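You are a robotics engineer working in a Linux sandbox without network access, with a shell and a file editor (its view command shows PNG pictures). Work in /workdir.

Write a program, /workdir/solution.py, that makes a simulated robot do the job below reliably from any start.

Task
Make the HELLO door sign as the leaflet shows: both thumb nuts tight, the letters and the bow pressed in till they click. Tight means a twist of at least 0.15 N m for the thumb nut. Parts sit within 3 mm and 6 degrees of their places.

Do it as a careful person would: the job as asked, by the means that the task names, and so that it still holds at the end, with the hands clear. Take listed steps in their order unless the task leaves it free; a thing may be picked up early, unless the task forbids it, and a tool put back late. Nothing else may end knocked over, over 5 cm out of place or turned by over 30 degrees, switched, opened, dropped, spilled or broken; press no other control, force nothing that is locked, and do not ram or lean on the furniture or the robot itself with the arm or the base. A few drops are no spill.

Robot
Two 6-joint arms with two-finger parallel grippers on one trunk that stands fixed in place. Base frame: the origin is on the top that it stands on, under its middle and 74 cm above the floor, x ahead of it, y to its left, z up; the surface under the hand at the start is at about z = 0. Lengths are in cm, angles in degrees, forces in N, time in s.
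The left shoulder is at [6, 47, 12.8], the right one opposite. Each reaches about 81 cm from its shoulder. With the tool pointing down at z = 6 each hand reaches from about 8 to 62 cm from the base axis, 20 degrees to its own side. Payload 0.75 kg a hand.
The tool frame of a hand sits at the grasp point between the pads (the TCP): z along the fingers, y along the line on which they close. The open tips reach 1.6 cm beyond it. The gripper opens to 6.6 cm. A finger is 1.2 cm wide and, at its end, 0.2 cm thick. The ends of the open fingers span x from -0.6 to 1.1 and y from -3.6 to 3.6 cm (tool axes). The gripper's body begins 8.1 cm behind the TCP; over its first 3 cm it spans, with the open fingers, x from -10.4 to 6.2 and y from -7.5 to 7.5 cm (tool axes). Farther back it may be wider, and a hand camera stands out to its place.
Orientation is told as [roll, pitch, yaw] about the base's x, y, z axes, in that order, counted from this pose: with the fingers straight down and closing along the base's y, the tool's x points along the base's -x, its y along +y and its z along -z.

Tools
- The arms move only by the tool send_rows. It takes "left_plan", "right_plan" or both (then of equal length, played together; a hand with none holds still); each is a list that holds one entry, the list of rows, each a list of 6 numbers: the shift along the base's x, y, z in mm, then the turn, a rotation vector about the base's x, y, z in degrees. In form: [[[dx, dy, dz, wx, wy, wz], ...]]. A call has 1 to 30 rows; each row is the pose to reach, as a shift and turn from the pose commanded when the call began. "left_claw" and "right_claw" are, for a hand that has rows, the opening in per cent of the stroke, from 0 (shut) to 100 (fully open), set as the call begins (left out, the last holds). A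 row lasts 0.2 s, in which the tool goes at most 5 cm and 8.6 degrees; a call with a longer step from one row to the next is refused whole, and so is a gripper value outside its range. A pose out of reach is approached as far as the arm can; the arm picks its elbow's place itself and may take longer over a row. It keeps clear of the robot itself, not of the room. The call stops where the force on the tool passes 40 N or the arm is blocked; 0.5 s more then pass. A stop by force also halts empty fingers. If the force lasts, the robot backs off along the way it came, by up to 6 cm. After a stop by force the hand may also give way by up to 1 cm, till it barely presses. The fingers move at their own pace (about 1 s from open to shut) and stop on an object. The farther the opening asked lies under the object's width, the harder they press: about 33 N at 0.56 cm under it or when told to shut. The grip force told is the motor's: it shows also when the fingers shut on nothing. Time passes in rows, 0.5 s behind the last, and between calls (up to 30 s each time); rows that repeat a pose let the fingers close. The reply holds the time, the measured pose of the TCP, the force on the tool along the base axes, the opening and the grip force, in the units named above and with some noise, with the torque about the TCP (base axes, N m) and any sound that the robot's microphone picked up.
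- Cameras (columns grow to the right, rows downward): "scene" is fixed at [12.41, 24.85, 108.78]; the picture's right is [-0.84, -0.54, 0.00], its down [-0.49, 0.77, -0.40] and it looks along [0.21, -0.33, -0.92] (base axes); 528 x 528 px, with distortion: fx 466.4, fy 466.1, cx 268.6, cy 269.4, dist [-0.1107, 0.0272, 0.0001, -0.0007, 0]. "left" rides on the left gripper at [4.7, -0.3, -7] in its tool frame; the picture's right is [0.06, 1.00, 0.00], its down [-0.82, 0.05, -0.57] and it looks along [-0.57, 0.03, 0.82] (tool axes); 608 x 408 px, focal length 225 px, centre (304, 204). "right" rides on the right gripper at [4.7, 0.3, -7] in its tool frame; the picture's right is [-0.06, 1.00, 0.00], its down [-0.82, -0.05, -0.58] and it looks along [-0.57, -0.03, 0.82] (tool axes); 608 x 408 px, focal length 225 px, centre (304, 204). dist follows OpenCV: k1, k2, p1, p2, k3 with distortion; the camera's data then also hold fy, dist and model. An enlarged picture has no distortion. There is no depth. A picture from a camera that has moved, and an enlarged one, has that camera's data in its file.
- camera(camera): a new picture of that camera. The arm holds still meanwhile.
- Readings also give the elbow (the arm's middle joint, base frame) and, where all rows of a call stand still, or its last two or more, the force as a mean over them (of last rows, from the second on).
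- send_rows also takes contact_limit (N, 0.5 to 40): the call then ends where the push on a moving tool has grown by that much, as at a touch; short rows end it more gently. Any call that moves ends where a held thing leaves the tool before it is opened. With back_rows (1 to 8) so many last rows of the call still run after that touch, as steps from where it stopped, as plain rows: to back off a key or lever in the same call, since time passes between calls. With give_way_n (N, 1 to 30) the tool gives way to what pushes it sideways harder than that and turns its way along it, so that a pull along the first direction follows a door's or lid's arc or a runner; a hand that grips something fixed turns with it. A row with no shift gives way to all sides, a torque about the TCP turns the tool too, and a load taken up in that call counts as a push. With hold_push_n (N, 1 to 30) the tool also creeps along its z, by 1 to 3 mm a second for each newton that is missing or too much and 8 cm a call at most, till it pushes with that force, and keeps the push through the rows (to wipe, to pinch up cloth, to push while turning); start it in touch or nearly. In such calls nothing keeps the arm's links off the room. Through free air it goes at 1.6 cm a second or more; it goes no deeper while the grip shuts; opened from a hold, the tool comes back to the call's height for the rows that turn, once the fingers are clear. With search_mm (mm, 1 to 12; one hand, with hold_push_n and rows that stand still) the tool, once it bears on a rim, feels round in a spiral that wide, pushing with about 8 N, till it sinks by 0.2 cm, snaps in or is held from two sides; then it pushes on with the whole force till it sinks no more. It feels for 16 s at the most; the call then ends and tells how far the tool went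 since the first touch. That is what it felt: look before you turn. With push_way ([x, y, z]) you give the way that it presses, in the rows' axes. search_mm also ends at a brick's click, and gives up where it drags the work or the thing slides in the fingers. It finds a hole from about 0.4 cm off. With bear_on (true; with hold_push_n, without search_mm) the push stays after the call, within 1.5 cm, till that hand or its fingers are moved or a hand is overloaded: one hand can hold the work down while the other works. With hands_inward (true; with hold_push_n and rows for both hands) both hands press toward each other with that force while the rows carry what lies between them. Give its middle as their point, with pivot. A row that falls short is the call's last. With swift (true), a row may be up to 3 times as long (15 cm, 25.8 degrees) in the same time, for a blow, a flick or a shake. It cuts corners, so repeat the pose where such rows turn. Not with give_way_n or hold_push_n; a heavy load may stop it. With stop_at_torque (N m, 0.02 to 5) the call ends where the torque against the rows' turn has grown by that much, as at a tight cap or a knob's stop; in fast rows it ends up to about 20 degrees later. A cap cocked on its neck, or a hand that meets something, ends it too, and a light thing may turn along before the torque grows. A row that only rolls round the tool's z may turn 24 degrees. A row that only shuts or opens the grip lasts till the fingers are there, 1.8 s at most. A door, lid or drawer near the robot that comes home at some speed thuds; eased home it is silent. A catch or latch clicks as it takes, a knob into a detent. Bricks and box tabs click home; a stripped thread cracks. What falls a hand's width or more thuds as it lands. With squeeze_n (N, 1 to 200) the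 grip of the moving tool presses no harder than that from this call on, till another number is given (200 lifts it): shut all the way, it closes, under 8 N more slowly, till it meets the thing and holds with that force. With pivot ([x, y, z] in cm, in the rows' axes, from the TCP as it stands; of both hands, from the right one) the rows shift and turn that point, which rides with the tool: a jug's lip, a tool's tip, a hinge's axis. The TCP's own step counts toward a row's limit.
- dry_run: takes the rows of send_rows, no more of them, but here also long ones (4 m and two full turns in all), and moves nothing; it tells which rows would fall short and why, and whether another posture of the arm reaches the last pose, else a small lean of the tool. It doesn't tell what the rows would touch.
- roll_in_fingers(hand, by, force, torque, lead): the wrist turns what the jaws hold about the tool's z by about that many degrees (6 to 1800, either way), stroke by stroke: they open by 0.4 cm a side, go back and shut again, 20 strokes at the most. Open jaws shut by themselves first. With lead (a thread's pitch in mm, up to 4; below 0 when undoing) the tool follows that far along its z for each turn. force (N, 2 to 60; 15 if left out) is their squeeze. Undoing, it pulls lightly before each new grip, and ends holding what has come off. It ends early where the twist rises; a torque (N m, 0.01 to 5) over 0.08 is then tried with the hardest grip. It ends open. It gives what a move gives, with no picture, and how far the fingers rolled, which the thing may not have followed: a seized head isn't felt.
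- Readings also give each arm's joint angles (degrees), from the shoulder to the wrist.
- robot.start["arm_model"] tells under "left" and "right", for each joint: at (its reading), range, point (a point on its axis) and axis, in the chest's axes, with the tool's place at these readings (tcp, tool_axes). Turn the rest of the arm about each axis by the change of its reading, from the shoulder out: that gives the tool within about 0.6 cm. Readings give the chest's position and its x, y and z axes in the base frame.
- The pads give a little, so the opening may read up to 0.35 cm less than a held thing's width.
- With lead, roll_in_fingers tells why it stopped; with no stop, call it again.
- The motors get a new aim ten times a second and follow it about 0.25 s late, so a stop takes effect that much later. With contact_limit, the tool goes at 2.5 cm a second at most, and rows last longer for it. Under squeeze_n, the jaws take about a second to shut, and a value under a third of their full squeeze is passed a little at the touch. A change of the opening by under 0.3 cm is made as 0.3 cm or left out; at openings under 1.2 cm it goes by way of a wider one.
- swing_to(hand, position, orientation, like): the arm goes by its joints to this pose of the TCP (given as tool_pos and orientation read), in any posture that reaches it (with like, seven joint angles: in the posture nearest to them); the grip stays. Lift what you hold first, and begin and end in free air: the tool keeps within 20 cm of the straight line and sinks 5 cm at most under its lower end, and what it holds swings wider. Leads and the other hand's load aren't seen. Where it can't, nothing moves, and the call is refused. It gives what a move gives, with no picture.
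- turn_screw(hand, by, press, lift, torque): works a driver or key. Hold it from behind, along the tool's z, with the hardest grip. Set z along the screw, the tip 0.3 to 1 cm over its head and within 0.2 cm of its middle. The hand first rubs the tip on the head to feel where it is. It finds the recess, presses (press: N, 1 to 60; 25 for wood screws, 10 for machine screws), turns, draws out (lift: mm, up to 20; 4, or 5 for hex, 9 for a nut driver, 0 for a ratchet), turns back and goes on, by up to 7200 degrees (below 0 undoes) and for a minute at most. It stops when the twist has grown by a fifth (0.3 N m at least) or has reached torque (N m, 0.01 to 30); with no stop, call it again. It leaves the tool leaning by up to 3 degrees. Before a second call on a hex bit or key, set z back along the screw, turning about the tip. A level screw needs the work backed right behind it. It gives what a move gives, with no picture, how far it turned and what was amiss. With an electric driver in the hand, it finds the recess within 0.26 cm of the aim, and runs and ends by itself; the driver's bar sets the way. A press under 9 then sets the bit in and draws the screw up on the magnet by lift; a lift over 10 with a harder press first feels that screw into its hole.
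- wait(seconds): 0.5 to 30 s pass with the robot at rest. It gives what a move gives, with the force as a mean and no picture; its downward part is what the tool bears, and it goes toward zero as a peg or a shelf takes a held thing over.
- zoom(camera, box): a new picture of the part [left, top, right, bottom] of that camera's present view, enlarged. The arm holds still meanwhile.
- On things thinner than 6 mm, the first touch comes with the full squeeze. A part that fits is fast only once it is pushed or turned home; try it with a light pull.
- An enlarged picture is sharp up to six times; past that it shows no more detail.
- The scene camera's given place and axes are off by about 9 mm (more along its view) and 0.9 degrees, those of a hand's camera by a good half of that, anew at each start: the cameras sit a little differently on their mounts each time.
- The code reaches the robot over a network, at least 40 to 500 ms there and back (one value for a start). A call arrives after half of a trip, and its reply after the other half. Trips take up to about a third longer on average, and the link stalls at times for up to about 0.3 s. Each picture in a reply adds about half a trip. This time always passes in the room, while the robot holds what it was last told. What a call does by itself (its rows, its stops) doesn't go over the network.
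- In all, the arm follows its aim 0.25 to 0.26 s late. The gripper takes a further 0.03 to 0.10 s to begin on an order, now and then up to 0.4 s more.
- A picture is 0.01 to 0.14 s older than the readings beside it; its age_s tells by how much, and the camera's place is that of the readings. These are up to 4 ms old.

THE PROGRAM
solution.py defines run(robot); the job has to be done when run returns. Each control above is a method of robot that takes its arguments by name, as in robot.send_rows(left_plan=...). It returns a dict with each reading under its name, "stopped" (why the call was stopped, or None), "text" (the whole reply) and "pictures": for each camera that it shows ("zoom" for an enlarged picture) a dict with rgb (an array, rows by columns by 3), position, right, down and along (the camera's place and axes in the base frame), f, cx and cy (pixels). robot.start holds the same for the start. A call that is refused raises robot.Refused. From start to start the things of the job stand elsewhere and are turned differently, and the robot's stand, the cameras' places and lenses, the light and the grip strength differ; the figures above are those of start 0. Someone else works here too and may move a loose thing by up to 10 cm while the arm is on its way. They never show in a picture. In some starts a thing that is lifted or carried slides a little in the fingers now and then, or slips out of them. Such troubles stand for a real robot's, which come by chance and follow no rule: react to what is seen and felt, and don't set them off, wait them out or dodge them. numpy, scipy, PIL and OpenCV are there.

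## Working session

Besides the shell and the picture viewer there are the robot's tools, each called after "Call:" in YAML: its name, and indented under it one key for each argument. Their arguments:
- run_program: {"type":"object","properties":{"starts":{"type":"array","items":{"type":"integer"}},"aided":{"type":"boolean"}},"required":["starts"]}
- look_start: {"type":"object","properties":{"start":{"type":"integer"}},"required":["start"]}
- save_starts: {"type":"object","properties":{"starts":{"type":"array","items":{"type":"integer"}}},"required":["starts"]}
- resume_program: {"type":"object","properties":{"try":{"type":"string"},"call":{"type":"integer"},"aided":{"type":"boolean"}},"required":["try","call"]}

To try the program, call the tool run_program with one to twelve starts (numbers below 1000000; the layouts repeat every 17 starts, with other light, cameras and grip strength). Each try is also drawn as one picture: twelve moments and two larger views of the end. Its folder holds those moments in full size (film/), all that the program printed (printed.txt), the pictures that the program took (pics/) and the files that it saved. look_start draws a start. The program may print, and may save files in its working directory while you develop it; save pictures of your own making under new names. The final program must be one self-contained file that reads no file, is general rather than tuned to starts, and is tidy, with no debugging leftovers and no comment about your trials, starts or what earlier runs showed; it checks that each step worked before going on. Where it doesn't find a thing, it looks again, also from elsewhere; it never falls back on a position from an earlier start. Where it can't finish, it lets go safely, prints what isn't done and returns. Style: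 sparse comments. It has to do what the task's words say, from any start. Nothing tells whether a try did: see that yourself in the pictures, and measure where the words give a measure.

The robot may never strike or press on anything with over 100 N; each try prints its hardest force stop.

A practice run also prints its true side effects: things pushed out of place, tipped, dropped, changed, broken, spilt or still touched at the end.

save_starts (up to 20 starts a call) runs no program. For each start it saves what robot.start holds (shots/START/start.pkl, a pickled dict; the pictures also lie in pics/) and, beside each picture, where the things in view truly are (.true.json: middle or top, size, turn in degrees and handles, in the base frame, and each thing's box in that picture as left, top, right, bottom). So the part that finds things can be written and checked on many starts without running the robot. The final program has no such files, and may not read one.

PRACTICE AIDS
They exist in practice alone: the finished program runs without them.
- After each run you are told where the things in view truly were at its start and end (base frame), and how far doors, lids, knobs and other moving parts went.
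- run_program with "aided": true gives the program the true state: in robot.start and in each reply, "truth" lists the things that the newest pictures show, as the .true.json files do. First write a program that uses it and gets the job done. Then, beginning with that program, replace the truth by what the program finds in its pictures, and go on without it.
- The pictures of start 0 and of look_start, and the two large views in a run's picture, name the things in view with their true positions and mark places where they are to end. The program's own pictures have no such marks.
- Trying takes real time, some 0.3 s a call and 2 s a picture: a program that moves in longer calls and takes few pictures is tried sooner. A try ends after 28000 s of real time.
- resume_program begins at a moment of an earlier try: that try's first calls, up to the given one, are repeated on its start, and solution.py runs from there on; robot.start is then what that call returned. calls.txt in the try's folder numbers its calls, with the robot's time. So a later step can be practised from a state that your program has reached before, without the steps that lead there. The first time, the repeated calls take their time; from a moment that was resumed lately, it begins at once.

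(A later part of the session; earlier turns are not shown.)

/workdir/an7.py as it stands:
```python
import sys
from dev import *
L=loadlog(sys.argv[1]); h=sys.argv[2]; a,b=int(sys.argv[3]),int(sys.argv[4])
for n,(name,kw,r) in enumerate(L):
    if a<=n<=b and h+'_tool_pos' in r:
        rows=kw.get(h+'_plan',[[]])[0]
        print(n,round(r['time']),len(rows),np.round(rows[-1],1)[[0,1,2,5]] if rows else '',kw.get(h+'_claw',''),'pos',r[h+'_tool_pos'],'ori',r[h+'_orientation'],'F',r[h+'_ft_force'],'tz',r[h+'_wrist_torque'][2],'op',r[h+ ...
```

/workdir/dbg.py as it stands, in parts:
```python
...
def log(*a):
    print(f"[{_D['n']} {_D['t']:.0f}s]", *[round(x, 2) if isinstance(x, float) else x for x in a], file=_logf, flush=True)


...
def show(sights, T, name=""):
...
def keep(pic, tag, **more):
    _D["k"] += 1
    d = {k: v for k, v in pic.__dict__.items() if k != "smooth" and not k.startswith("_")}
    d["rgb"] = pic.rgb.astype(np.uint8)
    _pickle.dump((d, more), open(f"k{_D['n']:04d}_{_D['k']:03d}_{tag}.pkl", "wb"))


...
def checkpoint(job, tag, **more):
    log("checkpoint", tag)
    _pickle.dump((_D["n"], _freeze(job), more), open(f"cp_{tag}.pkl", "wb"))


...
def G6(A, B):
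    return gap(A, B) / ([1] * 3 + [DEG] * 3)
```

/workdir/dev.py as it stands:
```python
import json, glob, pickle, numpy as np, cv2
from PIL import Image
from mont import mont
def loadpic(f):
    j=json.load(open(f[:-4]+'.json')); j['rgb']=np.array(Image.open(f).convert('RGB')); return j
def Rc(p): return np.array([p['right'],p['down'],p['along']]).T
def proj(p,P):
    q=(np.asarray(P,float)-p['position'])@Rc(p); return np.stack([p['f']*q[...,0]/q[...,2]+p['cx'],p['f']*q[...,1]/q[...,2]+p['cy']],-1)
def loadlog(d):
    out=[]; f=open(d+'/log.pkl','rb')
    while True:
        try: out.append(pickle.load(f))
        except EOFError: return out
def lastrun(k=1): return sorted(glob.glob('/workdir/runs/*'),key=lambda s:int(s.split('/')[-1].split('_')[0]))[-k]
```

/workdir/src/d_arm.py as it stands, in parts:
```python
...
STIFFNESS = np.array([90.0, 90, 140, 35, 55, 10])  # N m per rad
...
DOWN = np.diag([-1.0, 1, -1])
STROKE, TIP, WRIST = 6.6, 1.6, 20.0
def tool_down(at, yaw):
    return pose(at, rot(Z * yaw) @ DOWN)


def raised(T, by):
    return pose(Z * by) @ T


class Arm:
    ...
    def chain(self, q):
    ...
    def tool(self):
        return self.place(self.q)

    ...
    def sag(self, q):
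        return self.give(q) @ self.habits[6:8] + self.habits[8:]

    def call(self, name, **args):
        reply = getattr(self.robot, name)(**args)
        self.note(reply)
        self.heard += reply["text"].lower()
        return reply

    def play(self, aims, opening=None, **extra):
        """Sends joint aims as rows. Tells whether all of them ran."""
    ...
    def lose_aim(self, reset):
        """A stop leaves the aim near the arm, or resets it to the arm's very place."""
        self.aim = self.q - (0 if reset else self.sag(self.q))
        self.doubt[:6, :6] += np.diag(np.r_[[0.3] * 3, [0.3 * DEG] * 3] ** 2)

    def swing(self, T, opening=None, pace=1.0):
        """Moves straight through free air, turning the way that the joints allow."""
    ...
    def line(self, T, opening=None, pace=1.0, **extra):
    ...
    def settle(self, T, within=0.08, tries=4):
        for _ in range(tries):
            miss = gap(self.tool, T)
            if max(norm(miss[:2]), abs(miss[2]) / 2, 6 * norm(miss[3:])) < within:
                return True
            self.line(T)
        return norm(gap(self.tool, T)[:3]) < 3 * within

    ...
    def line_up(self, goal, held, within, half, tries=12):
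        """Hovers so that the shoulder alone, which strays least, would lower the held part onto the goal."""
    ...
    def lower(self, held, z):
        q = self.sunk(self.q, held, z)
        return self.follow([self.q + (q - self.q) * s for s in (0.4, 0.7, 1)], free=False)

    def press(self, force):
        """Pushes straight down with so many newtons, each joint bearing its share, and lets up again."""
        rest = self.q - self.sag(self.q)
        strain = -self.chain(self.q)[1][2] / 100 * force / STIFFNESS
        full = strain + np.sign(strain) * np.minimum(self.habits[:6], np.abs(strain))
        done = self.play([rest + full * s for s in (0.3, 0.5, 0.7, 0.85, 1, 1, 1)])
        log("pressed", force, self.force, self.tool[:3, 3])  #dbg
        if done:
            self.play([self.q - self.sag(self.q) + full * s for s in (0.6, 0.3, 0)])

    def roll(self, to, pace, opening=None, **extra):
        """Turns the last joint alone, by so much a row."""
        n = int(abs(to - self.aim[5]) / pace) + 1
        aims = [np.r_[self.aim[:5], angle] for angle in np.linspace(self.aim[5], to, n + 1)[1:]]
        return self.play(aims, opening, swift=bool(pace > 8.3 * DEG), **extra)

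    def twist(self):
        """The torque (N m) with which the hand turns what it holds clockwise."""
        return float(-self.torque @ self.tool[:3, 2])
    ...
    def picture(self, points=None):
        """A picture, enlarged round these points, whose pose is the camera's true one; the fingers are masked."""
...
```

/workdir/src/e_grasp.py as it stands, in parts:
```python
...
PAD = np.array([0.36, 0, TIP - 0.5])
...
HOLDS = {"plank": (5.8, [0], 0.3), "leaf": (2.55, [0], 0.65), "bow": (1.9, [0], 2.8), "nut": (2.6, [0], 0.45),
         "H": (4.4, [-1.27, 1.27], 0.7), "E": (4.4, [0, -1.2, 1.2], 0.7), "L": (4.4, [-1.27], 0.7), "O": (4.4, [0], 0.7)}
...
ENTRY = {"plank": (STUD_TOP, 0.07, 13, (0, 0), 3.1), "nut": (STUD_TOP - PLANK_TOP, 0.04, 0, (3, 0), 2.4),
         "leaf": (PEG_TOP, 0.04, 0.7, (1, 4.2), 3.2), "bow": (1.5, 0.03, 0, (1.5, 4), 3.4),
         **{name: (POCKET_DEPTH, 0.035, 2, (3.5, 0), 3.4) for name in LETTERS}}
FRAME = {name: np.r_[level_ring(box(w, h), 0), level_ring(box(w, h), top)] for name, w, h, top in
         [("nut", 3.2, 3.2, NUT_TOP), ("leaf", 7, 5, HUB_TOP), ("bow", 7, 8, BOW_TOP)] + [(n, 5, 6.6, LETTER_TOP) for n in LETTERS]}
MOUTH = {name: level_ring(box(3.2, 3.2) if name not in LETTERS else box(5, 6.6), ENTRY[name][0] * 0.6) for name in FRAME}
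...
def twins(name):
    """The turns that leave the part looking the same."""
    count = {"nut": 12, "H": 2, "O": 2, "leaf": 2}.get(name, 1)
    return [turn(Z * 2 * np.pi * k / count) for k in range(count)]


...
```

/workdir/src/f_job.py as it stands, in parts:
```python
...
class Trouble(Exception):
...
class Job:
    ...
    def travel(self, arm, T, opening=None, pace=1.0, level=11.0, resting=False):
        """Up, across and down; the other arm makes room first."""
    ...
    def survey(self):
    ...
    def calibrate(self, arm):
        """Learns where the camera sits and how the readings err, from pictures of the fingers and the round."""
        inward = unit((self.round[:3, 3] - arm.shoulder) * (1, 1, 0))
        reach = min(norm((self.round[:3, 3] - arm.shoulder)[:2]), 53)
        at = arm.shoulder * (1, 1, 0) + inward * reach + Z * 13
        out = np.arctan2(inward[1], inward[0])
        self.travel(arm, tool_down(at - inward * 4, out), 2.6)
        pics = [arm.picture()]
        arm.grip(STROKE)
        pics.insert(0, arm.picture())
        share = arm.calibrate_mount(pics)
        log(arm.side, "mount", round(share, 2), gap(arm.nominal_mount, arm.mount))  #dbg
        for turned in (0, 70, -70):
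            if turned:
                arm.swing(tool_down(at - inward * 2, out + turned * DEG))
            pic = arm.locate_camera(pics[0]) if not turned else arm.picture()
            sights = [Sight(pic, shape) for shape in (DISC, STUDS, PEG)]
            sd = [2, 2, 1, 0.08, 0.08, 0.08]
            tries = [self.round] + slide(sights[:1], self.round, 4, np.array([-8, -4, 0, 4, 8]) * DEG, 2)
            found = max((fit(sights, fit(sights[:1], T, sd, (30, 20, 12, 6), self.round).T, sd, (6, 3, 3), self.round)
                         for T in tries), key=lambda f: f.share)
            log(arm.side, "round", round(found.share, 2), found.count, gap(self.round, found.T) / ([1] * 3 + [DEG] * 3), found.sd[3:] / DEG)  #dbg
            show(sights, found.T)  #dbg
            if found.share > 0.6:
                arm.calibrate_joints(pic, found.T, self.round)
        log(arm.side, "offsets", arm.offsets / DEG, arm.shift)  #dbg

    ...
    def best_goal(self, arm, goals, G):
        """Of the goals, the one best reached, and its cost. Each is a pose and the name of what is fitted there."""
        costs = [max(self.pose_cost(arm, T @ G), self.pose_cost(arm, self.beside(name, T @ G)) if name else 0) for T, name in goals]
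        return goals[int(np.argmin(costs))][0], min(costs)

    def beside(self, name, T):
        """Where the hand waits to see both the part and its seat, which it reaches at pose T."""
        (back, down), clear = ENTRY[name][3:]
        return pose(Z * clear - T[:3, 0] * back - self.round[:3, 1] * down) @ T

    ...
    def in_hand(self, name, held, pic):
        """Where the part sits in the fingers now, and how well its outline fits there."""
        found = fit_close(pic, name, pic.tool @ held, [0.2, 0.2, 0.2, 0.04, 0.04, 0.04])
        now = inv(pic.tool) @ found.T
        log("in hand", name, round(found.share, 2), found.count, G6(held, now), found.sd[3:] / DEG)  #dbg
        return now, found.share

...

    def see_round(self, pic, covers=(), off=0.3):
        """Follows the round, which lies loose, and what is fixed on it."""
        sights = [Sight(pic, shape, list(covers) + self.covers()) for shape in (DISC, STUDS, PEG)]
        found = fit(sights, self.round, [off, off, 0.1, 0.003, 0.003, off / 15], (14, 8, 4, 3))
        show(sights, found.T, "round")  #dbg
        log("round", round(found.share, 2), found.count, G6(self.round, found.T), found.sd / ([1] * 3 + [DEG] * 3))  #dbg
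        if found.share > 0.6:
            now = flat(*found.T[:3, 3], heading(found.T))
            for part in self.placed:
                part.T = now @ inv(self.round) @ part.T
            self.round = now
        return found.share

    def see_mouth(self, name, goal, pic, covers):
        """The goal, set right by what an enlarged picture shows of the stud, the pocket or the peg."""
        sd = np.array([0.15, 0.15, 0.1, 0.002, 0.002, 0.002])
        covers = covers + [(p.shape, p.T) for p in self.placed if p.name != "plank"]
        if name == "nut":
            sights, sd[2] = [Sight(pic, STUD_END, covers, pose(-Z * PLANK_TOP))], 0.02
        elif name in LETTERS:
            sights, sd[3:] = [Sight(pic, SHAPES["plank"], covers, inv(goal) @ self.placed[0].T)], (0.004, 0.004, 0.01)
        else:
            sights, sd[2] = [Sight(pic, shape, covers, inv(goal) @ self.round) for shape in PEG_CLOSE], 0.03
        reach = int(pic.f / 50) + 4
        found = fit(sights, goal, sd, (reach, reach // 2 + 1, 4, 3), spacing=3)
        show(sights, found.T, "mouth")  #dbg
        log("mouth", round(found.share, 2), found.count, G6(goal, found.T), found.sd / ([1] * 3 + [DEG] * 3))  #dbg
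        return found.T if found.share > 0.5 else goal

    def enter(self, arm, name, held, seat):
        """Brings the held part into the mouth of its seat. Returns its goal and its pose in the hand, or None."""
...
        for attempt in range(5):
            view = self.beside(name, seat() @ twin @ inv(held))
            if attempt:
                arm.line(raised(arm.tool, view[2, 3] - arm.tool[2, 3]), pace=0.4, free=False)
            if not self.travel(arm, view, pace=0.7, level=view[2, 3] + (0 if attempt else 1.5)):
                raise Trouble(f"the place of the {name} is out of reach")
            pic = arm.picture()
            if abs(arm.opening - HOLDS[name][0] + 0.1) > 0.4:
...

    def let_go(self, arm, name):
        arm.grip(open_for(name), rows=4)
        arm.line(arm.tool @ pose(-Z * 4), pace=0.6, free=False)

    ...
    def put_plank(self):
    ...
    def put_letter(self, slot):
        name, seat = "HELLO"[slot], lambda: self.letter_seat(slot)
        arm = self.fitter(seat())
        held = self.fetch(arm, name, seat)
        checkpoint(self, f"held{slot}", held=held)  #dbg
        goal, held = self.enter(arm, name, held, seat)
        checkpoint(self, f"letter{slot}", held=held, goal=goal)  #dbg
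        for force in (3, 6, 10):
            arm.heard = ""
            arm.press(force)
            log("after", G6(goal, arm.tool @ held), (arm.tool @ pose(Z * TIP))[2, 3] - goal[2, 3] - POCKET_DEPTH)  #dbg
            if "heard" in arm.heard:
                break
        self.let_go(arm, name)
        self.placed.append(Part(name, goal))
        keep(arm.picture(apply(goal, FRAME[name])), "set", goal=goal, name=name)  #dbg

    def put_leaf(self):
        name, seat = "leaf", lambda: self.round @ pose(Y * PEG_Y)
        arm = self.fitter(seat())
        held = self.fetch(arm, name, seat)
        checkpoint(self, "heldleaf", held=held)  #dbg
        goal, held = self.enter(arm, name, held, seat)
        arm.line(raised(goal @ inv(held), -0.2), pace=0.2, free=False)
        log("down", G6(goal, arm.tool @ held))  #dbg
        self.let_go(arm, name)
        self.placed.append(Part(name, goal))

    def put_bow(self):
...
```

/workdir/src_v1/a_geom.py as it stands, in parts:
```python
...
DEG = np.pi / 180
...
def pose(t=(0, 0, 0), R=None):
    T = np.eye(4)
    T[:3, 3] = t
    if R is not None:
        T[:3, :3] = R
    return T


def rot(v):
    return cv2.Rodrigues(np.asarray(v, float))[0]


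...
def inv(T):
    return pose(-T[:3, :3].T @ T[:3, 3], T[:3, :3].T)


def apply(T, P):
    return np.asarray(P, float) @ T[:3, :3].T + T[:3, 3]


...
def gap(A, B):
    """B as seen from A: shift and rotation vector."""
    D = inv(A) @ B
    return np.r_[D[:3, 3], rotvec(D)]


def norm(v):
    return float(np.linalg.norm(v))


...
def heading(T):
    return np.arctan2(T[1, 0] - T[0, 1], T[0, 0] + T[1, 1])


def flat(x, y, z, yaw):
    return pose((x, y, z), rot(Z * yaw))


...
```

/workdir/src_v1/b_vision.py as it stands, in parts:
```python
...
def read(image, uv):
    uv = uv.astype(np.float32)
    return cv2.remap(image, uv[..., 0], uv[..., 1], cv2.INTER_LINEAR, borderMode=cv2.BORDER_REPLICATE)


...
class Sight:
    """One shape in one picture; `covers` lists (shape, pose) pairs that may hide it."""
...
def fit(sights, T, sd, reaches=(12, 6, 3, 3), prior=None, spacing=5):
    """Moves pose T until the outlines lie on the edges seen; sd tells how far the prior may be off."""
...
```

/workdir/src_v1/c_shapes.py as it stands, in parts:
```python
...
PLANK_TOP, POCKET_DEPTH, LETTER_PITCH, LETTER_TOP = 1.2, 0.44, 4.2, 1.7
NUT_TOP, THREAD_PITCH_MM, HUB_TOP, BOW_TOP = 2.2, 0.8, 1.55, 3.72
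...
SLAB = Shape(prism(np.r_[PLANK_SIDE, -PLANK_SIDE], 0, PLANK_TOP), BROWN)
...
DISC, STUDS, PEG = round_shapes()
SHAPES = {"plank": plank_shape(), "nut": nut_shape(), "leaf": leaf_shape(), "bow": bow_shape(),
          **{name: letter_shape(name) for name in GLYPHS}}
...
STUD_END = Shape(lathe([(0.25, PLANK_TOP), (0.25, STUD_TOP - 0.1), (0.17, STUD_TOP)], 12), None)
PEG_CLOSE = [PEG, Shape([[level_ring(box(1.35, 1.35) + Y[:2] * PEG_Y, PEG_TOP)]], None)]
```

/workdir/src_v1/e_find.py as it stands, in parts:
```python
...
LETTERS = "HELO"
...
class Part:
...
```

View /workdir/v/a.png

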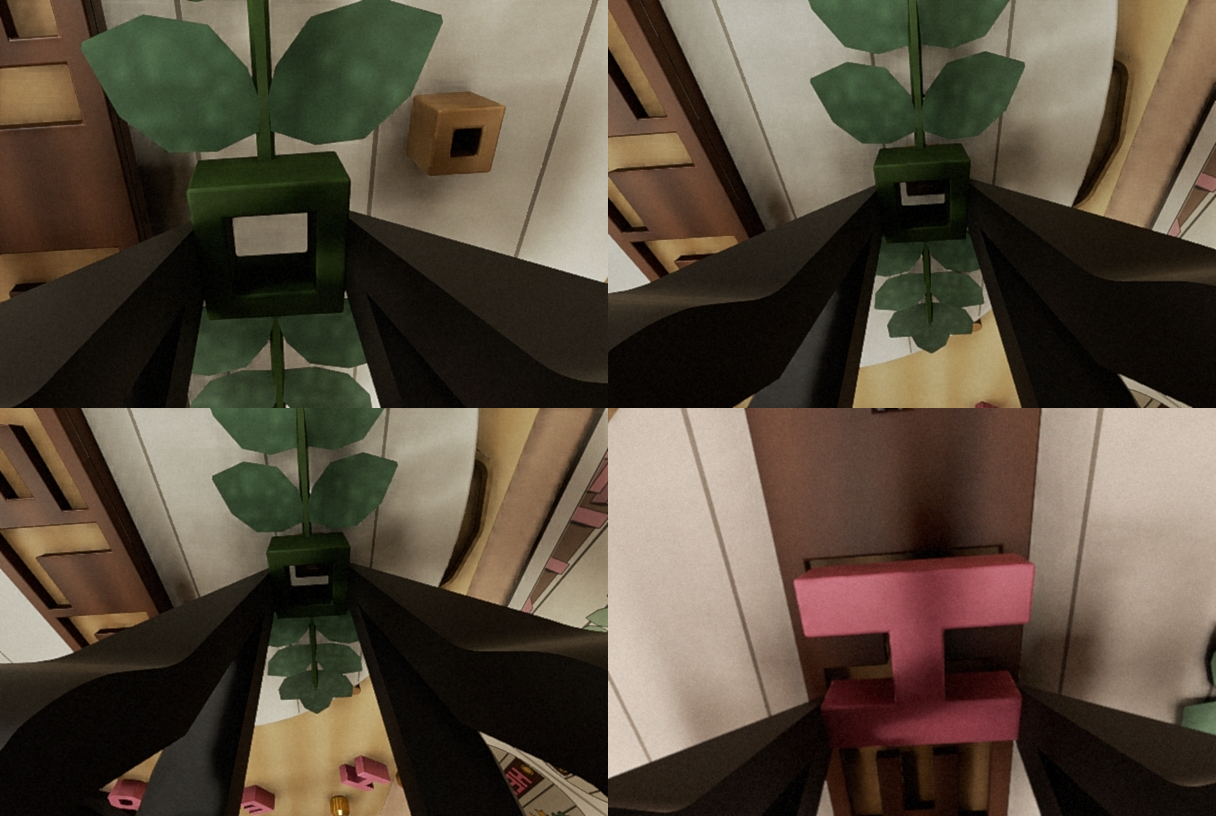

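```bash
cd /workdir && python3 - <<'E'
s=open('src/d_arm.py').read()
a=s.index('    def press(self, force):'); b=s.index('    def roll(')
s=s[:a]+'''    def press(self, force):
        """Pushes straight down with about so many newtons, each joint bearing its share. Tells whether a snap was heard."""
        self.heard = ""
        rest = self.q - self.sag(self.q)
        strain = -self.chain(self.q)[1][2] / 100 * force / (2 * STIFFNESS)
        done = self.play([rest + strain * s for s in (0.3, 0.5, 0.7, 0.85, 1, 1, 1)])
        log("pressed", force, self.force, self.tool[:3, 3])  #dbg
        if done:
            self.play([self.q - self.sag(self.q) + strain * s for s in (0.6, 0.3, 0)])
        return "snap" in self.heard or "click" in self.heard

    def feel(self, wide, force):
        """Lets the robot feel for the hole under what it holds."""
        self.heard = ""
        self.call("send_rows", **{self.side + "_plan": [[[0.0] * 6] * 3]}, hold_push_n=force, search_mm=wide * 10, push_way=[0, 0, -1])
        self.lose_aim("now the measured" in self.heard)

'''+s[b:]
open('src/d_arm.py','w').write(s)
s=open('src/f_job.py').read()
s=s.replace('''        for turned in (0, 70, -70):
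            if turned:
                arm.swing(tool_down(at - inward * 2, out + turned * DEG))
''','''        across = np.cross(Z, inward)
        for turned, aside in ((0, 0), (70, 8), (-70, -8)):
            if turned:
                arm.swing(tool_down(at - inward * 2 + across * aside, out + turned * DEG))
''')
a=s.index('    def see_round('); b=s.index('    def let_go(')
s=s[:a]+'''    def see_round(self, pic, covers=(), off=0.3):
        """Follows the round, which lies loose, and what is fixed on it."""
        sights = [Sight(pic, shape, list(covers) + self.covers()) for shape in (DISC, STUDS, PEG)]
        found = fit(sights, self.round, [off, off, 0.1, 0.003, 0.003, off / 15], (14, 8, 4, 3))
        show(sights, found.T, "round")  #dbg
        log("round", round(found.share, 2), found.count, G6(self.round, found.T), found.sd / ([1] * 3 + [DEG] * 3))  #dbg
        if found.share > 0.6:
            now = flat(*found.T[:3, 3], heading(found.T))
            for part in self.placed:
                part.T = now @ inv(self.round) @ part.T
            self.round = now
        return found.share

    def see_sign(self, pic, goal, covers, marks=None):
        """The shift that brings the goal to where the picture shows the work round it."""
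        others = [(p.shape, p.T) for p in self.placed[1:]]
        sights = [Sight(pic, SHAPES["plank"], covers + others, inv(goal) @ self.placed[0].T)]
        if marks:
            sights += [Sight(pic, DISC, covers + self.covers(), inv(goal) @ self.round)]
            sights += [Sight(pic, p.shape, covers, inv(goal) @ p.T) for p in self.placed[1:] if p.name in LETTERS]
        reach = int(pic.f / 50) + 4
        found = fit(sights, goal, [0.15, 0.15, 0.1, 0.002, 0.002, 0.01], (reach, reach // 2 + 1, 4, 3), spacing=3)
        show(sights, found.T, "sign")  #dbg
        log("sign", round(found.share, 2), found.count, G6(goal, found.T), found.sd / ([1] * 3 + [DEG] * 3))  #dbg
        return found.T @ inv(goal) if found.share > 0.5 else np.eye(4)

    def see_mouth(self, name, goal, pic, covers):
        """The goal, set right by what an enlarged picture shows of the stud or the peg."""
        sd = np.array([0.15, 0.15, 0.03, 0.002, 0.002, 0.002])
        covers = covers + [(p.shape, p.T) for p in self.placed if p.name != "plank"]
        if name == "nut":
            sights = [Sight(pic, STUD_END, covers, pose(-Z * PLANK_TOP))]
        else:
            sights = [Sight(pic, shape, covers, inv(goal) @ self.round) for shape in PEG_CLOSE]
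        reach = int(pic.f / 50) + 4
        found = fit(sights, goal, sd, (reach, reach // 2 + 1, 4, 3), spacing=3)
        show(sights, found.T, "mouth")  #dbg
        log("mouth", round(found.share, 2), found.count, G6(goal, found.T), found.sd / ([1] * 3 + [DEG] * 3))  #dbg
        return found.T if found.share > 0.5 else goal

    def enter(self, arm, name, held, seat):
        """Brings the held part into the mouth of its seat. Returns its goal and its pose in the hand, or None."""
        mouth, within, half, _, clear = ENTRY[name]
        twin = inv(seat()) @ self.best_goal(arm, [(seat() @ S, name) for S in twins(name)], inv(held))[0]
        for attempt in range(4):
            view = self.beside(name, seat() @ twin @ inv(held))
            if attempt:
                arm.line(raised(arm.tool, view[2, 3] - arm.tool[2, 3]), pace=0.4, free=False)
            if not self.travel(arm, view, pace=0.7, level=view[2, 3] + (0 if attempt else 1.5)):
                raise Trouble(f"the place of the {name} is out of reach")
            wide = pic = arm.picture()
            if abs(arm.opening - HOLDS[name][0] + 0.1) > 0.4:
                return None
            load = lambda: [(SLAB if name == "plank" else SHAPES[name], arm.tool @ held)]
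            self.see_round(wide, load())
            goal = seat() @ twin
            if name != "plank":
                pic = arm.picture(np.r_[apply(arm.tool @ held, FRAME[name]), apply(goal, MOUTH[name])])
            held, share = self.in_hand(name, held, pic)
            keep(pic, "enter", held=held, goal=goal, name=name)  #dbg
            if name in LETTERS:
                self.placed[0].T = self.see_sign(wide, goal, load()) @ self.placed[0].T
                goal = seat() @ twin
            elif name != "plank":
                goal = self.see_mouth(name, goal, pic, load())
                before = self.see_sign(wide, goal, load(), True)
                arm.line(raised(goal @ inv(held), clear - 0.3))
            if name != "plank":
                arm.line_up(raised(goal, mouth), held, 4 * within, half)
                if name in LETTERS:
                    pic = arm.picture(apply(goal, FRAME[name] * (2, 1.3, 1)))
                    moved = self.see_sign(pic, goal, load())
                    held, share = self.in_hand(name, held, pic)
                else:
                    pic = arm.picture()
                    moved = self.see_sign(pic, goal, load(), True) @ inv(before)
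                keep(pic, "hover", held=held, goal=goal, name=name, round=self.round, placed=[(p.name, p.T) for p in self.placed])  #dbg
                log("HOVER", name, G6(goal, moved @ goal))  #dbg
                goal = flat(*apply(moved, goal[:3, 3]), heading(moved @ goal))
            astray = (0.12 * rot(Z * 2.4 * len(self.placed)) @ X) * (attempt == 0 and name not in ("plank", "nut"))
            miss = arm.line_up(raised(goal @ pose(astray), mouth), held, within, half)
            for by in (0.6, 0):
                if by:
                    arm.lower(held, goal[2, 3] + mouth - by)
                elif name in ("plank", "nut"):
                    arm.lower(held, goal[2, 3] + mouth - 0.9)
                else:
                    arm.feel(0.3, 10)
                depth = goal[2, 3] + mouth - (arm.tool @ held)[2, 3]
                log("PECK", name, attempt, by, "depth", round(depth, 2), G6(goal, arm.tool @ held), arm.force)  #dbg
                if depth > (0.13 if name == "nut" else 0.22):
                    return goal, held
        return None

'''+s[b:]
a=s.index("        for force in (3, 6, 10):"); b=s.index("    def put_leaf(")
s=s[:a]+'''        snapped = "snap" in arm.heard or arm.press(22)
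        self.let_go(arm, name)
        self.placed.append(Part(name, goal))
        if not snapped:
            self.press_home(arm, name, goal)

    def press_home(self, arm, name, goal):
        """Presses on the part with the fingertips till it snaps in."""
        x, opening, top = PRESS[name]
        turned = min((goal @ S for S in twins("O")), key=lambda T: norm(gap(arm.tool, T @ pose(R=DOWN))[3:]))
        T = pose(apply(goal, (x, 0, top)), turned[:3, :3] @ DOWN) @ pose((-PAD[0], 0, -TIP))
        arm.line(raised(T, 1.5), opening)
        arm.settle(raised(T, 0.5), 0.12, 3)
        arm.lower(np.eye(4), T[2, 3] - 0.6)
        log("on top", G6(T, arm.tool))  #dbg
        snapped = any(arm.press(force) for force in (24, 30, 36, 44))
        log("SNAPPED", snapped, G6(T, arm.tool))  #dbg
        arm.line(raised(arm.tool, 3), pace=0.6, free=False)
        return snapped

'''+s[b:]
a=s.index("        for force in (3, 6, 10):")
s=s[:a]+'''        arm.line(raised(goal @ inv(held), -0.5), pace=0.2, free=False)
        log("down", G6(goal, arm.tool @ held), arm.force)  #dbg
        snapped = "snap" in arm.heard or arm.press(14) or arm.press(22)
        log("down", snapped, G6(goal, arm.tool @ held), arm.force)  #dbg
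        self.let_go(arm, name)
        self.placed.append(Part(name, goal))
'''
open('src/f_job.py','w').write(s)
s=open('src/e_grasp.py').read()
s=s.replace("(POCKET_DEPTH, 0.035, 2, (3.5, 0), 3.4)","(POCKET_DEPTH, 0.035, 2, (0, 0), 3.4)")
s=s.replace("BODY =",'''# where the fingertips press: along the part, how far apart, how high
PRESS = {"H": (0, 0.5, LETTER_TOP), "E": (0, 3.3, LETTER_TOP), "L": (-0.7, 3.2, LETTER_TOP), "O": (0, 3.2, LETTER_TOP),
         "bow": (0, 0.5, BOW_TOP)}
BODY =''')
open('src/e_grasp.py','w').write(s)
E
cat > x9.py <<'E'
def run(robot):
    j=Job(robot); j.survey()
    j.calibrate(j.right); j.calibrate(j.left)
    try:
        j.put_plank(); j.rest(j.right)
        checkpoint(j,'planked')
        for k in (2,4,0): j.put_letter(k)
        checkpoint(j,'lettered')
        j.put_leaf()
        checkpoint(j,'leafed')
        j.put_bow()
        j.rest(j.right)
    except Exception as e:
        import traceback; log(traceback.format_exc())
E
python3 build.py x9.py
```

```text
(no output)
```

Call:
run_program:
  starts: [0,1,3,5]

```text
start 0: the program ran to its end; ended at 653 s after 313 calls; force stops 0; side effects: none; picture: runs/022_start0/film.png
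truly, at the start (base frame, cm): sign plank middle [50.5, 20.5, 1.5], turned -90.0 degrees; leaf spray middle [37.3, 24.5, 1.7], turned -52.0 degrees; thumb nut middle [40.2, -47.6, 2.0], turned 76.0 degrees; thumb nut middle [20.9, -35.0, 2.0], turned 80.0 degrees; h-shaped letter middle [55.4, -34.4, 1.8], turned 94.0 degrees; e-shaped letter middle [46.3, -49.0, 1.8], turned -136.0 degrees; l-shaped letter middle [59.0, -41.6, 0.9], turned -36.0 degrees; l-shaped letter middle [28.0, -45.6, 1.8], turned 47.0 degrees; o-shaped letter middle [50.2, -42.2, 1.8], turned 53.0 degrees; yellow bow middle [18.3, 12.4, 1.7], turned -173.0 degrees; door round middle [38.4, -9.0, 2.5], turned -90.0 degrees; sign board middle [38.0, -9.0, 1.4], turned -90.0 degrees
truly, at the end (base frame, cm): sign plank middle [35.7, -9.0, 2.7], turned -89.0 degrees; leaf spray middle [46.3, -8.8, 2.9], turned 90.0 degrees; thumb nut middle [40.2, -47.6, 2.0], turned 76.0 degrees; thumb nut middle [20.9, -35.0, 2.0], turned 80.0 degrees; h-shaped letter middle [35.6, -0.6, 3.7], turned 91.0 degrees; e-shaped letter middle [46.3, -49.0, 1.8], turned -136.0 degrees; l-shaped letter middle [59.0, -41.6, 0.9], turned -36.0 degrees; l-shaped letter middle [35.7, -9.0, 3.8], turned -89.0 degrees; o-shaped letter middle [35.8, -17.4, 3.7], turned 90.0 degrees; yellow bow middle [18.2, 13.4, 1.3], turned -158.0 degrees; door round middle [38.6, -8.9, 2.5], turned -89.0 degrees; sign board middle [38.0, -9.0, 1.4], turned -90.0 degrees

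start 1: the program ran to its end; ended at 612 s after 316 calls; force stops 5, the hardest at 50 N; side effects: none; picture: runs/022_start1/film.png
truly, at the start (base frame, cm): sign plank middle [50.5, 20.5, 1.5], turned -90.0 degrees; leaf spray middle [39.5, 21.0, 1.7], turned -86.0 degrees; thumb nut middle [28.2, -49.5, 2.0], turned 70.0 degrees; thumb nut middle [53.3, -35.9, 2.0], turned 112.0 degrees; h-shaped letter middle [51.4, -30.5, 1.8], turned 100.0 degrees; e-shaped letter middle [52.8, -46.5, 1.8], turned 135.0 degrees; l-shaped letter middle [43.9, -34.1, 1.8], turned -113.0 degrees; l-shaped letter middle [25.6, -33.1, 1.8], turned 68.0 degrees; o-shaped letter middle [49.1, -55.6, 1.6], turned 78.0 degrees; yellow bow middle [31.8, 16.2, 2.2], turned 89.0 degrees; door round middle [38.4, -9.0, 2.5], turned -90.0 degrees
truly, at the end (base frame, cm): sign plank middle [35.7, -8.7, 2.7], turned -90.0 degrees; leaf spray middle [46.2, -8.7, 2.9], turned 90.0 degrees; thumb nut middle [28.2, -49.5, 2.0], turned 70.0 degrees; thumb nut middle [53.3, -35.9, 2.0], turned 112.0 degrees; h-shaped letter middle [35.7, -0.3, 3.7], turned 90.0 degrees; e-shaped letter middle [52.8, -46.5, 1.8], turned 135.0 degrees; l-shaped letter middle [35.7, -8.7, 3.7], turned -90.0 degrees; l-shaped letter middle [25.6, -33.1, 1.8], turned 68.0 degrees; o-shaped letter middle [35.7, -17.1, 3.7], turned -90.0 degrees; yellow bow middle [32.3, 16.3, 2.2], turned 89.0 degrees; door round middle [38.6, -8.8, 2.5], turned -90.0 degrees; sign board middle [38.0, -9.0, 1.4], turned -90.0 degrees; door sign leaflet middle [68.9, -2.0, 13.3], turned -87.0 degrees

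start 3: the program ran to its end; ended at 254 s after 120 calls; force stops 1, the hardest at 40 N; side effects: none; picture: runs/022_start3/film.png
truly, at the start (base frame, cm): sign plank middle [50.5, 20.5, 1.5], turned -90.0 degrees; leaf spray middle [37.9, 25.5, 1.7], turned 80.0 degrees; thumb nut middle [26.0, -44.8, 2.0], turned -132.0 degrees; thumb nut middle [46.6, -54.3, 2.0], turned -168.0 degrees; h-shaped letter middle [56.2, -35.4, 1.6], turned -76.0 degrees; e-shaped letter middle [34.6, -34.1, 1.8], turned -116.0 degrees; l-shaped letter middle [36.2, -54.0, 1.8], turned -28.0 degrees; l-shaped letter middle [45.4, -44.1, 1.8], turned 90.0 degrees; o-shaped letter middle [25.8, -28.8, 1.8], turned 104.0 degrees; yellow bow middle [23.1, 13.0, 2.2], turned -28.0 degrees; door round middle [38.4, -9.0, 2.5], turned -90.0 degrees; sign board middle [38.0, -9.0, 1.4], turned -90.0 degrees
truly, at the end (base frame, cm): sign plank middle [35.7, -9.1, 2.7], turned -90.0 degrees; leaf spray middle [37.9, 25.5, 1.7], turned 80.0 degrees; thumb nut middle [26.0, -44.8, 2.0], turned -132.0 degrees; thumb nut middle [46.6, -54.3, 2.0], turned -168.0 degrees; h-shaped letter middle [56.3, -35.4, 1.6], turned -76.0 degrees; e-shaped letter middle [34.6, -34.1, 1.8], turned -116.0 degrees; l-shaped letter middle [36.2, -54.0, 1.8], turned -28.0 degrees; l-shaped letter middle [35.7, -9.1, 3.7], turned -90.0 degrees; o-shaped letter middle [35.7, -17.5, 3.8], turned -90.0 degrees; yellow bow middle [23.1, 13.0, 2.2], turned -28.0 degrees; door round middle [38.6, -9.0, 2.5], turned -90.0 degrees; sign board middle [38.0, -9.0, 1.4], turned -90.0 degrees; door sign leaflet middle [69.2, -2.7, 13.3], turned -88.0 degrees

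start 5: the program ran to its end; ended at 664 s after 309 calls; force stops 0; side effects: none; picture: runs/022_start5/film.png
truly, at the start (base frame, cm): sign plank middle [50.5, 20.5, 1.5], turned -90.0 degrees; leaf spray middle [39.4, 25.6, 1.7], turned -86.0 degrees; thumb nut middle [56.8, -39.4, 1.1], turned -167.0 degrees; thumb nut middle [48.4, -46.0, 2.0], turned -66.0 degrees; h-shaped letter middle [51.0, -35.8, 1.8], turned 49.0 degrees; e-shaped letter middle [37.0, -42.6, 1.8], turned -153.0 degrees; l-shaped letter middle [25.7, -48.6, 1.8], turned -58.0 degrees; l-shaped letter middle [20.3, -30.2, 1.8], turned 94.0 degrees; o-shaped letter middle [22.2, -38.6, 1.8], turned -20.0 degrees; yellow bow middle [24.7, 14.9, 2.6], turned 73.0 degrees
truly, at the end (base frame, cm): sign plank middle [35.5, -9.0, 2.7], turned -90.0 degrees; leaf spray middle [46.0, -9.0, 2.9], turned -90.0 degrees; thumb nut middle [56.8, -39.4, 1.1], turned -167.0 degrees; thumb nut middle [48.4, -46.0, 2.0], turned -66.0 degrees; h-shaped letter middle [35.5, -0.6, 3.7], turned 90.0 degrees; e-shaped letter middle [37.0, -42.6, 1.8], turned -153.0 degrees; l-shaped letter middle [35.5, -9.0, 3.7], turned -90.0 degrees; l-shaped letter middle [20.3, -30.2, 1.8], turned 94.0 degrees; o-shaped letter middle [35.5, -17.4, 3.7], turned -90.0 degrees; yellow bow middle [26.6, -2.5, 3.3], turned -93.0 degrees; door round middle [38.4, -9.0, 2.5], turned -90.0 degrees; sign board middle [38.0, -9.0, 1.4], turned -90.0 degrees; door sign leaflet middle [68.4, -15.0, 13.3], turned -88.0 degrees
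```

```bash
cd /workdir; for d in runs/022_start{0,3}; do echo == $d; sed -n '/checkpoint planked/,$p' $d/log.txt | grep "HOVER\|PECK\|<send\|Error\|Trouble\|down\|pressed\|SNAP" | cut -c1-230 | head -32; done
```

```text
== runs/022_start0
[79 155s] HOVER L [ 0.    0.   -0.    0.03 -0.19 -0.01]
[82 160s] PECK L 0 0.6 depth -0.01 [-0.12  0.04  0.45 -0.31  0.37  0.24] [-2.3 -4.3  1.2]
[83 178s]   <send_rows> the right tool went since the first touch: [-0.17, -0.51, -0.46]
[83 178s] PECK L 0 0 depth 0.47 [ 0.29 -0.06 -0.03 -0.11  1.49  0.96] [ 1.4   3.13 10.79]
[84 180s]   <send_rows> heard: snap
[84 180s] pressed 22 [-7.53 -5.22 36.52] [35.9  -8.34  4.77]
[85 182s]   <send_rows> heard: pop
[104 214s] HOVER O [-0.02  0.03 -0.02  0.01 -0.04  0.04]
[105 217s] PECK O 0 0.6 depth 0.14 [-0.02 -0.03  0.3   0.28  0.7  -0.03] [-4.6 -4.6  0.5]
[106 222s]   <send_rows> the right tool went since the first touch: [-0.1, -0.14, -0.39] | heard: snap | stopped in row 3 (right hand): it sank and bears again, or is held from two sides; the commanded pose is now the measured one
[106 222s] PECK O 0 0 depth 0.53 [ 0.04 -0.13 -0.09 -0.27 -0.13 -0.02] [-1.21 -0.49 10.79]
[125 254s] HOVER H [-0.03  0.    0.02  0.03 -0.05 -0.05]
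[133 267s] PECK H 0 0.6 depth 0.1 [ 0.09  0.08  0.34 -0.07  0.16  0.09] [-3.4 -5.3 -1. ]
[134 285s]   <send_rows> the right tool went since the first touch: [-0.07, -0.14, -0.4]
[134 285s] PECK H 0 0 depth 0.52 [ 0.16  0.02 -0.08 -0.27 -1.26 -0.36] [ 0.86  1.89 10.89]
[135 287s]   <send_rows> heard: snap
[135 287s] pressed 22 [-2.08 -0.4  31.22] [35.92 -1.77  4.95]
[176 365s] HOVER leaf [ 0.06  0.01  0.04 -0.17  0.07 -0.73]
[183 377s] PECK leaf 0 0.6 depth -0.0 [-0.14 -0.04  1.8   0.12  0.29  0.09] [-3.8 -3.5  1.4]
[184 383s]   <send_rows> the right tool went since the first touch: [-0.08, -0.18, -1.75] | stopped in row 3 (right hand): it sank and bears again, or is held from two sides; the commanded pose is now the measured one
[184 383s] PECK leaf 0 0 depth 1.76 [-0.06  0.01  0.04  1.06  0.96  0.28] [ 0.77 -0.27  9.3 ]
[185 385s] down [-0.19  0.17  0.96  1.08  0.94 -0.33]
    raise Trouble(f"the {name} could not be picked up")
<run_path>.Trouble: the bow could not be picked up
== runs/022_start3
[79 160s] HOVER L [ 0.01  0.01 -0.    0.01 -0.07  0.01]
[85 170s] PECK L 0 0.6 depth 0.03 [ 0.   -0.03  0.41 -0.2  -0.48 -0.16] [-5.1 -9.  -1.4]
[86 188s]   <send_rows> the right tool went since the first touch: [-0.15, -0.18, -0.42]
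[86 188s] PECK L 0 0 depth 0.45 [ 0.04 -0.11 -0.01 -0.23  0.32  0.13] [-0.45  1.34 10.59]
[87 190s]   <send_rows> stopped in row 7 (right hand): the force on the tool passed its limit at 40 N (the readings are from after the stop); the commanded pose is now the measured one
[87 190s] pressed 22 [ 2.5   7.09 36.84] [ 36.44 -10.14   4.96]
[94 203s]   <send_rows> heard: snap
[94 203s] pressed 24 [ 3.44  4.51 26.56] [ 36.57 -10.7    6.1 ]
[95 204s] SNAPPED True [-0.05  0.13 -0.07 -0.03 -0.01 -0.03]
[115 245s] HOVER O [ 0.01  0.   -0.01  0.04 -0.   -0.03]
[118 250s] PECK O 0 0.6 depth 0.34 [ 0.03 -0.14  0.1  -0.82 -0.1   0.14] [0.7 2.4 0.9]
    raise Trouble(f"the {name} is out of reach")
<run_path>.Trouble: the H is out of reach
```

```bash
cd /workdir; for d in runs/022_start{1,5}; do echo == $d; sed -n '/checkpoint planked/,$p' $d/log.txt | grep "PECK\|<send\|Trouble:\|down\|pressed\|SNAP" | sed 's/the right tool went since the first touch/went/; s/stopped in row . (right hand)//; s/the commanded pose is now the measured one/RESET/; s/it sank and bears again, or is held from two sides/sank/; s/the force on the tool passed its limit//; s/(the readings are from after the stop)//' | cut -c1-120 | head -30; done; python3 an7.py runs/022_start0 right 82 88 | cut -c1-170
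```

```text
== runs/022_start1
[86 160s] PECK L 0 0.6 depth -0.07 [-0.13  0.11  0.51  0.19 -0.31  0.12] [2.5 4.3 3.8]
[87 177s]   <send_rows> went: [0.07, -0.24, -0.47]
[87 177s] PECK L 0 0 depth 0.44 [ 0.08  0.19  0.   -0.04  0.62  0.41] [-0.4   1.32 11.04]
[88 179s] pressed 22 [-6.25  1.83 36.64] [34.75 -8.93  4.82]
[96 192s]   <send_rows> heard: snap
[97 194s] pressed 24 [-2.9  -2.12 21.63] [34.5  -9.55  6.07]
[99 197s] pressed 30 [ 3.25  6.43 33.58] [34.51 -9.55  6.02]
[101 200s]   <send_rows> :  at 41 N ; RESET
[101 200s] pressed 36 [ 1.28  2.9  37.98] [34.53 -9.6   6.11]
[102 202s]   <send_rows> :  at 44 N ; RESET
[102 202s] pressed 44 [ 5.58  9.67 38.96] [34.53 -9.6   6.11]
[102 202s] SNAPPED False [-0.15 -0.04  0.02  0.17 -1.14 -0.24]
[125 245s] PECK O 0 0.6 depth 0.11 [ 0.03 -0.1   0.33 -0.35  0.09  0.23] [-1.2 -0.3  1.9]
[126 262s]   <send_rows> went: [0.04, 0.0, -0.16]
[126 262s] PECK O 0 0 depth 0.3 [-0.03 -0.02  0.14 -0.44  1.12 -0.1 ] [ 0.65 -1.29 11.04]
[127 264s]   <send_rows> :  at 50 N ; RESET
[127 264s] pressed 22 [-0.1 -1.4  7.2] [ 34.85 -18.97   4.93]
[134 276s]   <send_rows> heard: snap
[135 278s] pressed 24 [ 4.12  4.63 28.99] [ 34.94 -18.68   6.05]
[137 282s] pressed 30 [ 3.75  3.66 34.29] [ 34.92 -18.69   6.05]
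[139 285s]   <send_rows> :  at 42 N ; RESET
[139 285s] pressed 36 [-0.8 -1.3  3.6] [ 34.96 -18.69   6.13]
[140 286s]   <send_rows> :  at 47 N ; RESET
[140 286s] pressed 44 [ 4.3   3.99 40.4 ] [ 34.96 -18.7    6.13]
[140 286s] SNAPPED False [-0.    0.06 -0.04  0.   -0.25 -0.21]
[165 326s] PECK H 0 0.6 depth 0.03 [0.18 0.04 0.41 0.2  0.18 0.2 ] [-1.4 -2.5  1.7]
[166 339s]   <send_rows> went: [0.04, -0.03, -0.54] | heard: snap | : sank; RESET
[166 339s] PECK H 0 0 depth 0.55 [ 0.23 -0.05 -0.11 -0.48 -0.96  0.77] [-0.84 -2.13 10.75]
[210 425s] PECK leaf 0 0.6 depth -0.18 [-0.13 -0.08  1.98  0.2   0.34  0.12] [ -9.5 -10.1  -2.2]
[211 435s]   <send_rows> went: [-0.14, -0.31, -1.83] | : sank; RESET
== runs/022_start5
[83 160s] PECK L 0 0.6 depth 0.3 [-0.06  0.07  0.14  0.01 -0.2   0.15] [-1.4 -1.3  1.2]
[84 162s] pressed 22 [ 1.72  2.68 23.25] [34.99 -6.5   5.01]
[91 174s]   <send_rows> heard: snap
[91 174s] pressed 24 [ 4.46  6.57 29.31] [34.85 -7.01  6.14]
[92 175s] SNAPPED True [ 0.06 -0.08 -0.02  0.15 -0.26  0.15]
[119 224s] PECK O 0 0.6 depth -0.03 [ 0.04 -0.15  0.47 -0.08 -0.25  0.08] [-3.5 -2.2  4.1]
[120 231s]   <send_rows> went: [-0.02, -0.14, -0.49] | heard: snap | : sank; RESET
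[120 231s] PECK O 0 0 depth 0.47 [-0.09 -0.14 -0.03 -0.26 -0.05  0.2 ] [-0.92 -0.76 10.85]
[144 275s] PECK H 0 0.6 depth -0.09 [0.07 0.11 0.53 0.09 0.08 0.05] [ -6.9 -10.   -2.8]
[145 284s]   <send_rows> went: [-0.02, -0.25, -0.49] | : sank; RESET
[145 284s] PECK H 0 0 depth 0.41 [ 0.04  0.06  0.03 -0.14 -1.01  0.11] [1.64 1.56 9.96]
[146 286s] pressed 22 [ 4.3   6.4  17.01] [34.94 -0.91  5.04]
[154 300s]   <send_rows> heard: snap
[154 300s] pressed 24 [ 5.1   7.61 28.72] [35.    0.72  6.21]
[155 301s] SNAPPED True [ 0.07 -0.07 -0.07  0.01 -0.07 -0.15]
[198 391s] PECK leaf 0 0.6 depth -0.06 [-0.1  -0.02  1.86  0.02 -0.01  0.48] [-3.7 -3.6 -0.1]
[199 398s]   <send_rows> went: [0.06, 0.14, -1.79] | : sank; RESET
[199 398s] PECK leaf 0 0 depth 1.73 [ 0.06 -0.11  0.07  0.21 -0.42  0.74] [-1.26 -0.6   8.72]
[200 400s] down [ 0.14 -0.19  0.58 -0.5  -0.6   0.43]
<run_path>.Trouble: the bow is out of reach
82 160 6 [ -1.1  -1.2 -11.9   0.2]  pos [35.28, -7.54, 5.34] ori [0.9, 0.7, -86.8] F [-2.3, -4.3, 1.2] tz -0.02 op 4.3 33.0 j6 140.4
83 178 3 [0. 0. 0. 0.]  pos [35.16, -7.99, 4.88] ori [1.2, 1.8, -86.1] F [-6.4, -4.0, 10.8] tz -0.1 op 4.3 32.8 j6 139.1
84 180 7 [ -7.3  -9.9 -35.3   0. ]  pos [35.18, -7.99, 4.79] ori [0.8, 1.5, -86.3] F [-9.1, -7.3, 37.4] tz 0.07 op 4.3 33.0 j6 139.2
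85 182 3 [ 7.6  9.9 34.4 -0.2]  pos [35.2, -7.99, 4.84] ori [0.7, 1.2, -86.6] F [-7.7, -7.6, 13.0] tz 0.05 op 4.3 32.6 j6 139.5
86 183 4 [0. 0. 0. 0.] 83.33333333333334 pos [35.64, -8.14, 4.85] ori [0.9, 1.3, -87.4] F [-4.6, -5.2, 11.4] tz 0.03 op 5.5 0.0 j6 139.9
87 185 6 [ 3.5 -2.6 40.8 -1.1]  pos [35.85, -8.74, 6.7] ori [-0.5, -0.9, -87.9] F [6.4, 7.2, 1.2] tz -0.01 op 5.5 0.0 j6 140.0
88 187 5 [ 1.9 -6.5 21.6 -0.5]  pos [35.94, -9.39, 9.14] ori [-2.0, -3.2, -88.4] F [-4.4, -6.3, -3.6] tz 0.01 op 5.5 0.0 j6 140.2
```

```bash
cd /workdir && for d in runs/022_start{0,1,5}; do echo == $d; sed -n '/checkpoint leafed/,$p' $d/log.txt | grep -v "^  \|known" | cut -c1-150 | head -11; done; grep known runs/022_start3/log.txt | tail -1 | cut -c1-900
```

```text
== runs/022_start0
[187 389s] checkpoint leafed
[191 400s] inspect bow [18.27 12.08  2.67] [('bow', 0.93, array([17.98, 12.08,  2.64]), 23)]
[193 403s] pre-grasp bow 4.2 0.93 [-0.03 -0.02 -0.09 -0.28  0.12 -0.04] 23.5 2.57
[196 408s] at grasp [-0.06  0.07  0.1  -0.22  0.14 -0.06]
[197 410s] gripped 1.19 [ 0.02  0.06  0.08 -0.12  0.23 -0.05]
[204 428s] inspect bow [18.37 12.41  2.17] [('bow', 0.9, array([18.19, 12.46,  2.47]), 22)]
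[206 431s] pre-grasp bow 1.8 0.88 [ 0.02 -0.08  0.    0.49  2.99 -0.38] 24.9 2.39
[211 439s] at grasp [ 0.11 -0.01  0.11 -0.33  0.11 -0.14]
[212 442s] gripped 1.17 [ 0.1  -0.06  0.07 -0.23  0.1  -0.15]
[222 464s] inspect bow [18.57 12.92  2.09] [('bow', 0.89, array([18.46, 13.  ,  2.24]), 23)]
[224 468s] pre-grasp bow 1.9 0.84 [ 0.15 -0.14 -0.    0.42 -0.86  0.01] 22.6 2.16
== runs/022_start1
[214 440s] checkpoint leafed
[218 450s] inspect bow [30.94 15.26  2.54] [('bow', 0.92, array([30.8 , 15.27,  3.12]), 23)]
[220 453s] pre-grasp bow 2.0 0.89 [-0.   -0.06  0.02 -0.24  0.57  0.15] 22.7 3.12
[224 460s] at grasp [ 0.06  0.07 -0.02 -0.07 -0.07 -0.24]
[225 462s] gripped 1.17 [ 0.08  0.06 -0.01 -0.17  0.12 -0.32]
[231 472s] inspect bow [31.02 15.37  2.29] [('bow', 0.9, array([30.92, 15.3 ,  3.2 ]), 23)]
[233 474s] pre-grasp bow 2.1 0.88 [-0.01 -0.11 -0.   -0.53  0.79  0.15] 22.9 3.17
[237 481s] at grasp [-0.04 -0.12 -0.1  -0.04 -0.05 -0.07]
[238 483s] gripped 1.17 [-0.09 -0.1  -0.14 -0.13 -0.05 -0.07]
[246 498s] inspect bow [30.78 14.74  2.2 ] [('bow', 0.93, array([30.92, 15.28,  3.16]), 24)]
[248 500s] pre-grasp bow 2.1 0.9 [ 0.02 -0.07  0.02 -0.47  0.54  0.32] 23.1 3.16
== runs/022_start5
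[202 404s] checkpoint leafed
[208 416s] inspect bow [24.75 15.9   2.06] [('bow', 0.83, array([24.24, 16.26,  3.47]), 31)]
[210 419s] pre-grasp bow 3.1 0.81 [-0.27  0.25  0.44  2.    6.36 -0.93] 24.7 3.81
[214 426s] at grasp [ 0.    0.01 -0.03 -0.02 -0.08  0.05]
[215 428s] gripped 1.19 [-0.    0.03 -0.04 -0.02 -0.08  0.05]
[227 461s] inspect bow [23.87 15.89  2.54] [('bow', 0.83, array([24.09, 16.15,  3.75]), 23)]
[229 464s] pre-grasp bow 5.7 0.88 [ 0.13 -0.05  0.04 -1.97 -1.51  0.06] 24.1 3.84
[232 469s] at grasp [-0.11  0.04 -0.14 -0.15 -0.26 -0.  ]
[233 471s] gripped 1.2 [-0.1   0.05 -0.14  0.01 -0.25 -0.1 ]
[245 506s] inspect bow [23.87 15.93  2.52] [('bow', 0.89, array([24.07, 16.11,  3.81]), 24)]
[247 508s] pre-grasp bow 5.1 0.87 [ 0.06  0.06  0.02 -0.43 -0.48 -0.18] 24.1 3.85
[61 123s] known [('leaf', 0.89, array([38.51, 22.92,  2.25])), ('nut', 0.96, array([ 26.77, -46.82,   1.85])), ('nut', 0.76, array([ 47.52, -56.55,   1.74])), ('L', 0.96, array([ 46.21, -46.24,   1.61])), ('E', 0.94, array([ 35.4 , -36.18,   1.54])), ('O', 0.93, array([ 26.62, -30.82,   1.36])), ('L', 0.92, array([ 37.02, -56.21,   1.58])), ('H', 0.92, array([ 57.08, -37.56,   1.44]))]
```

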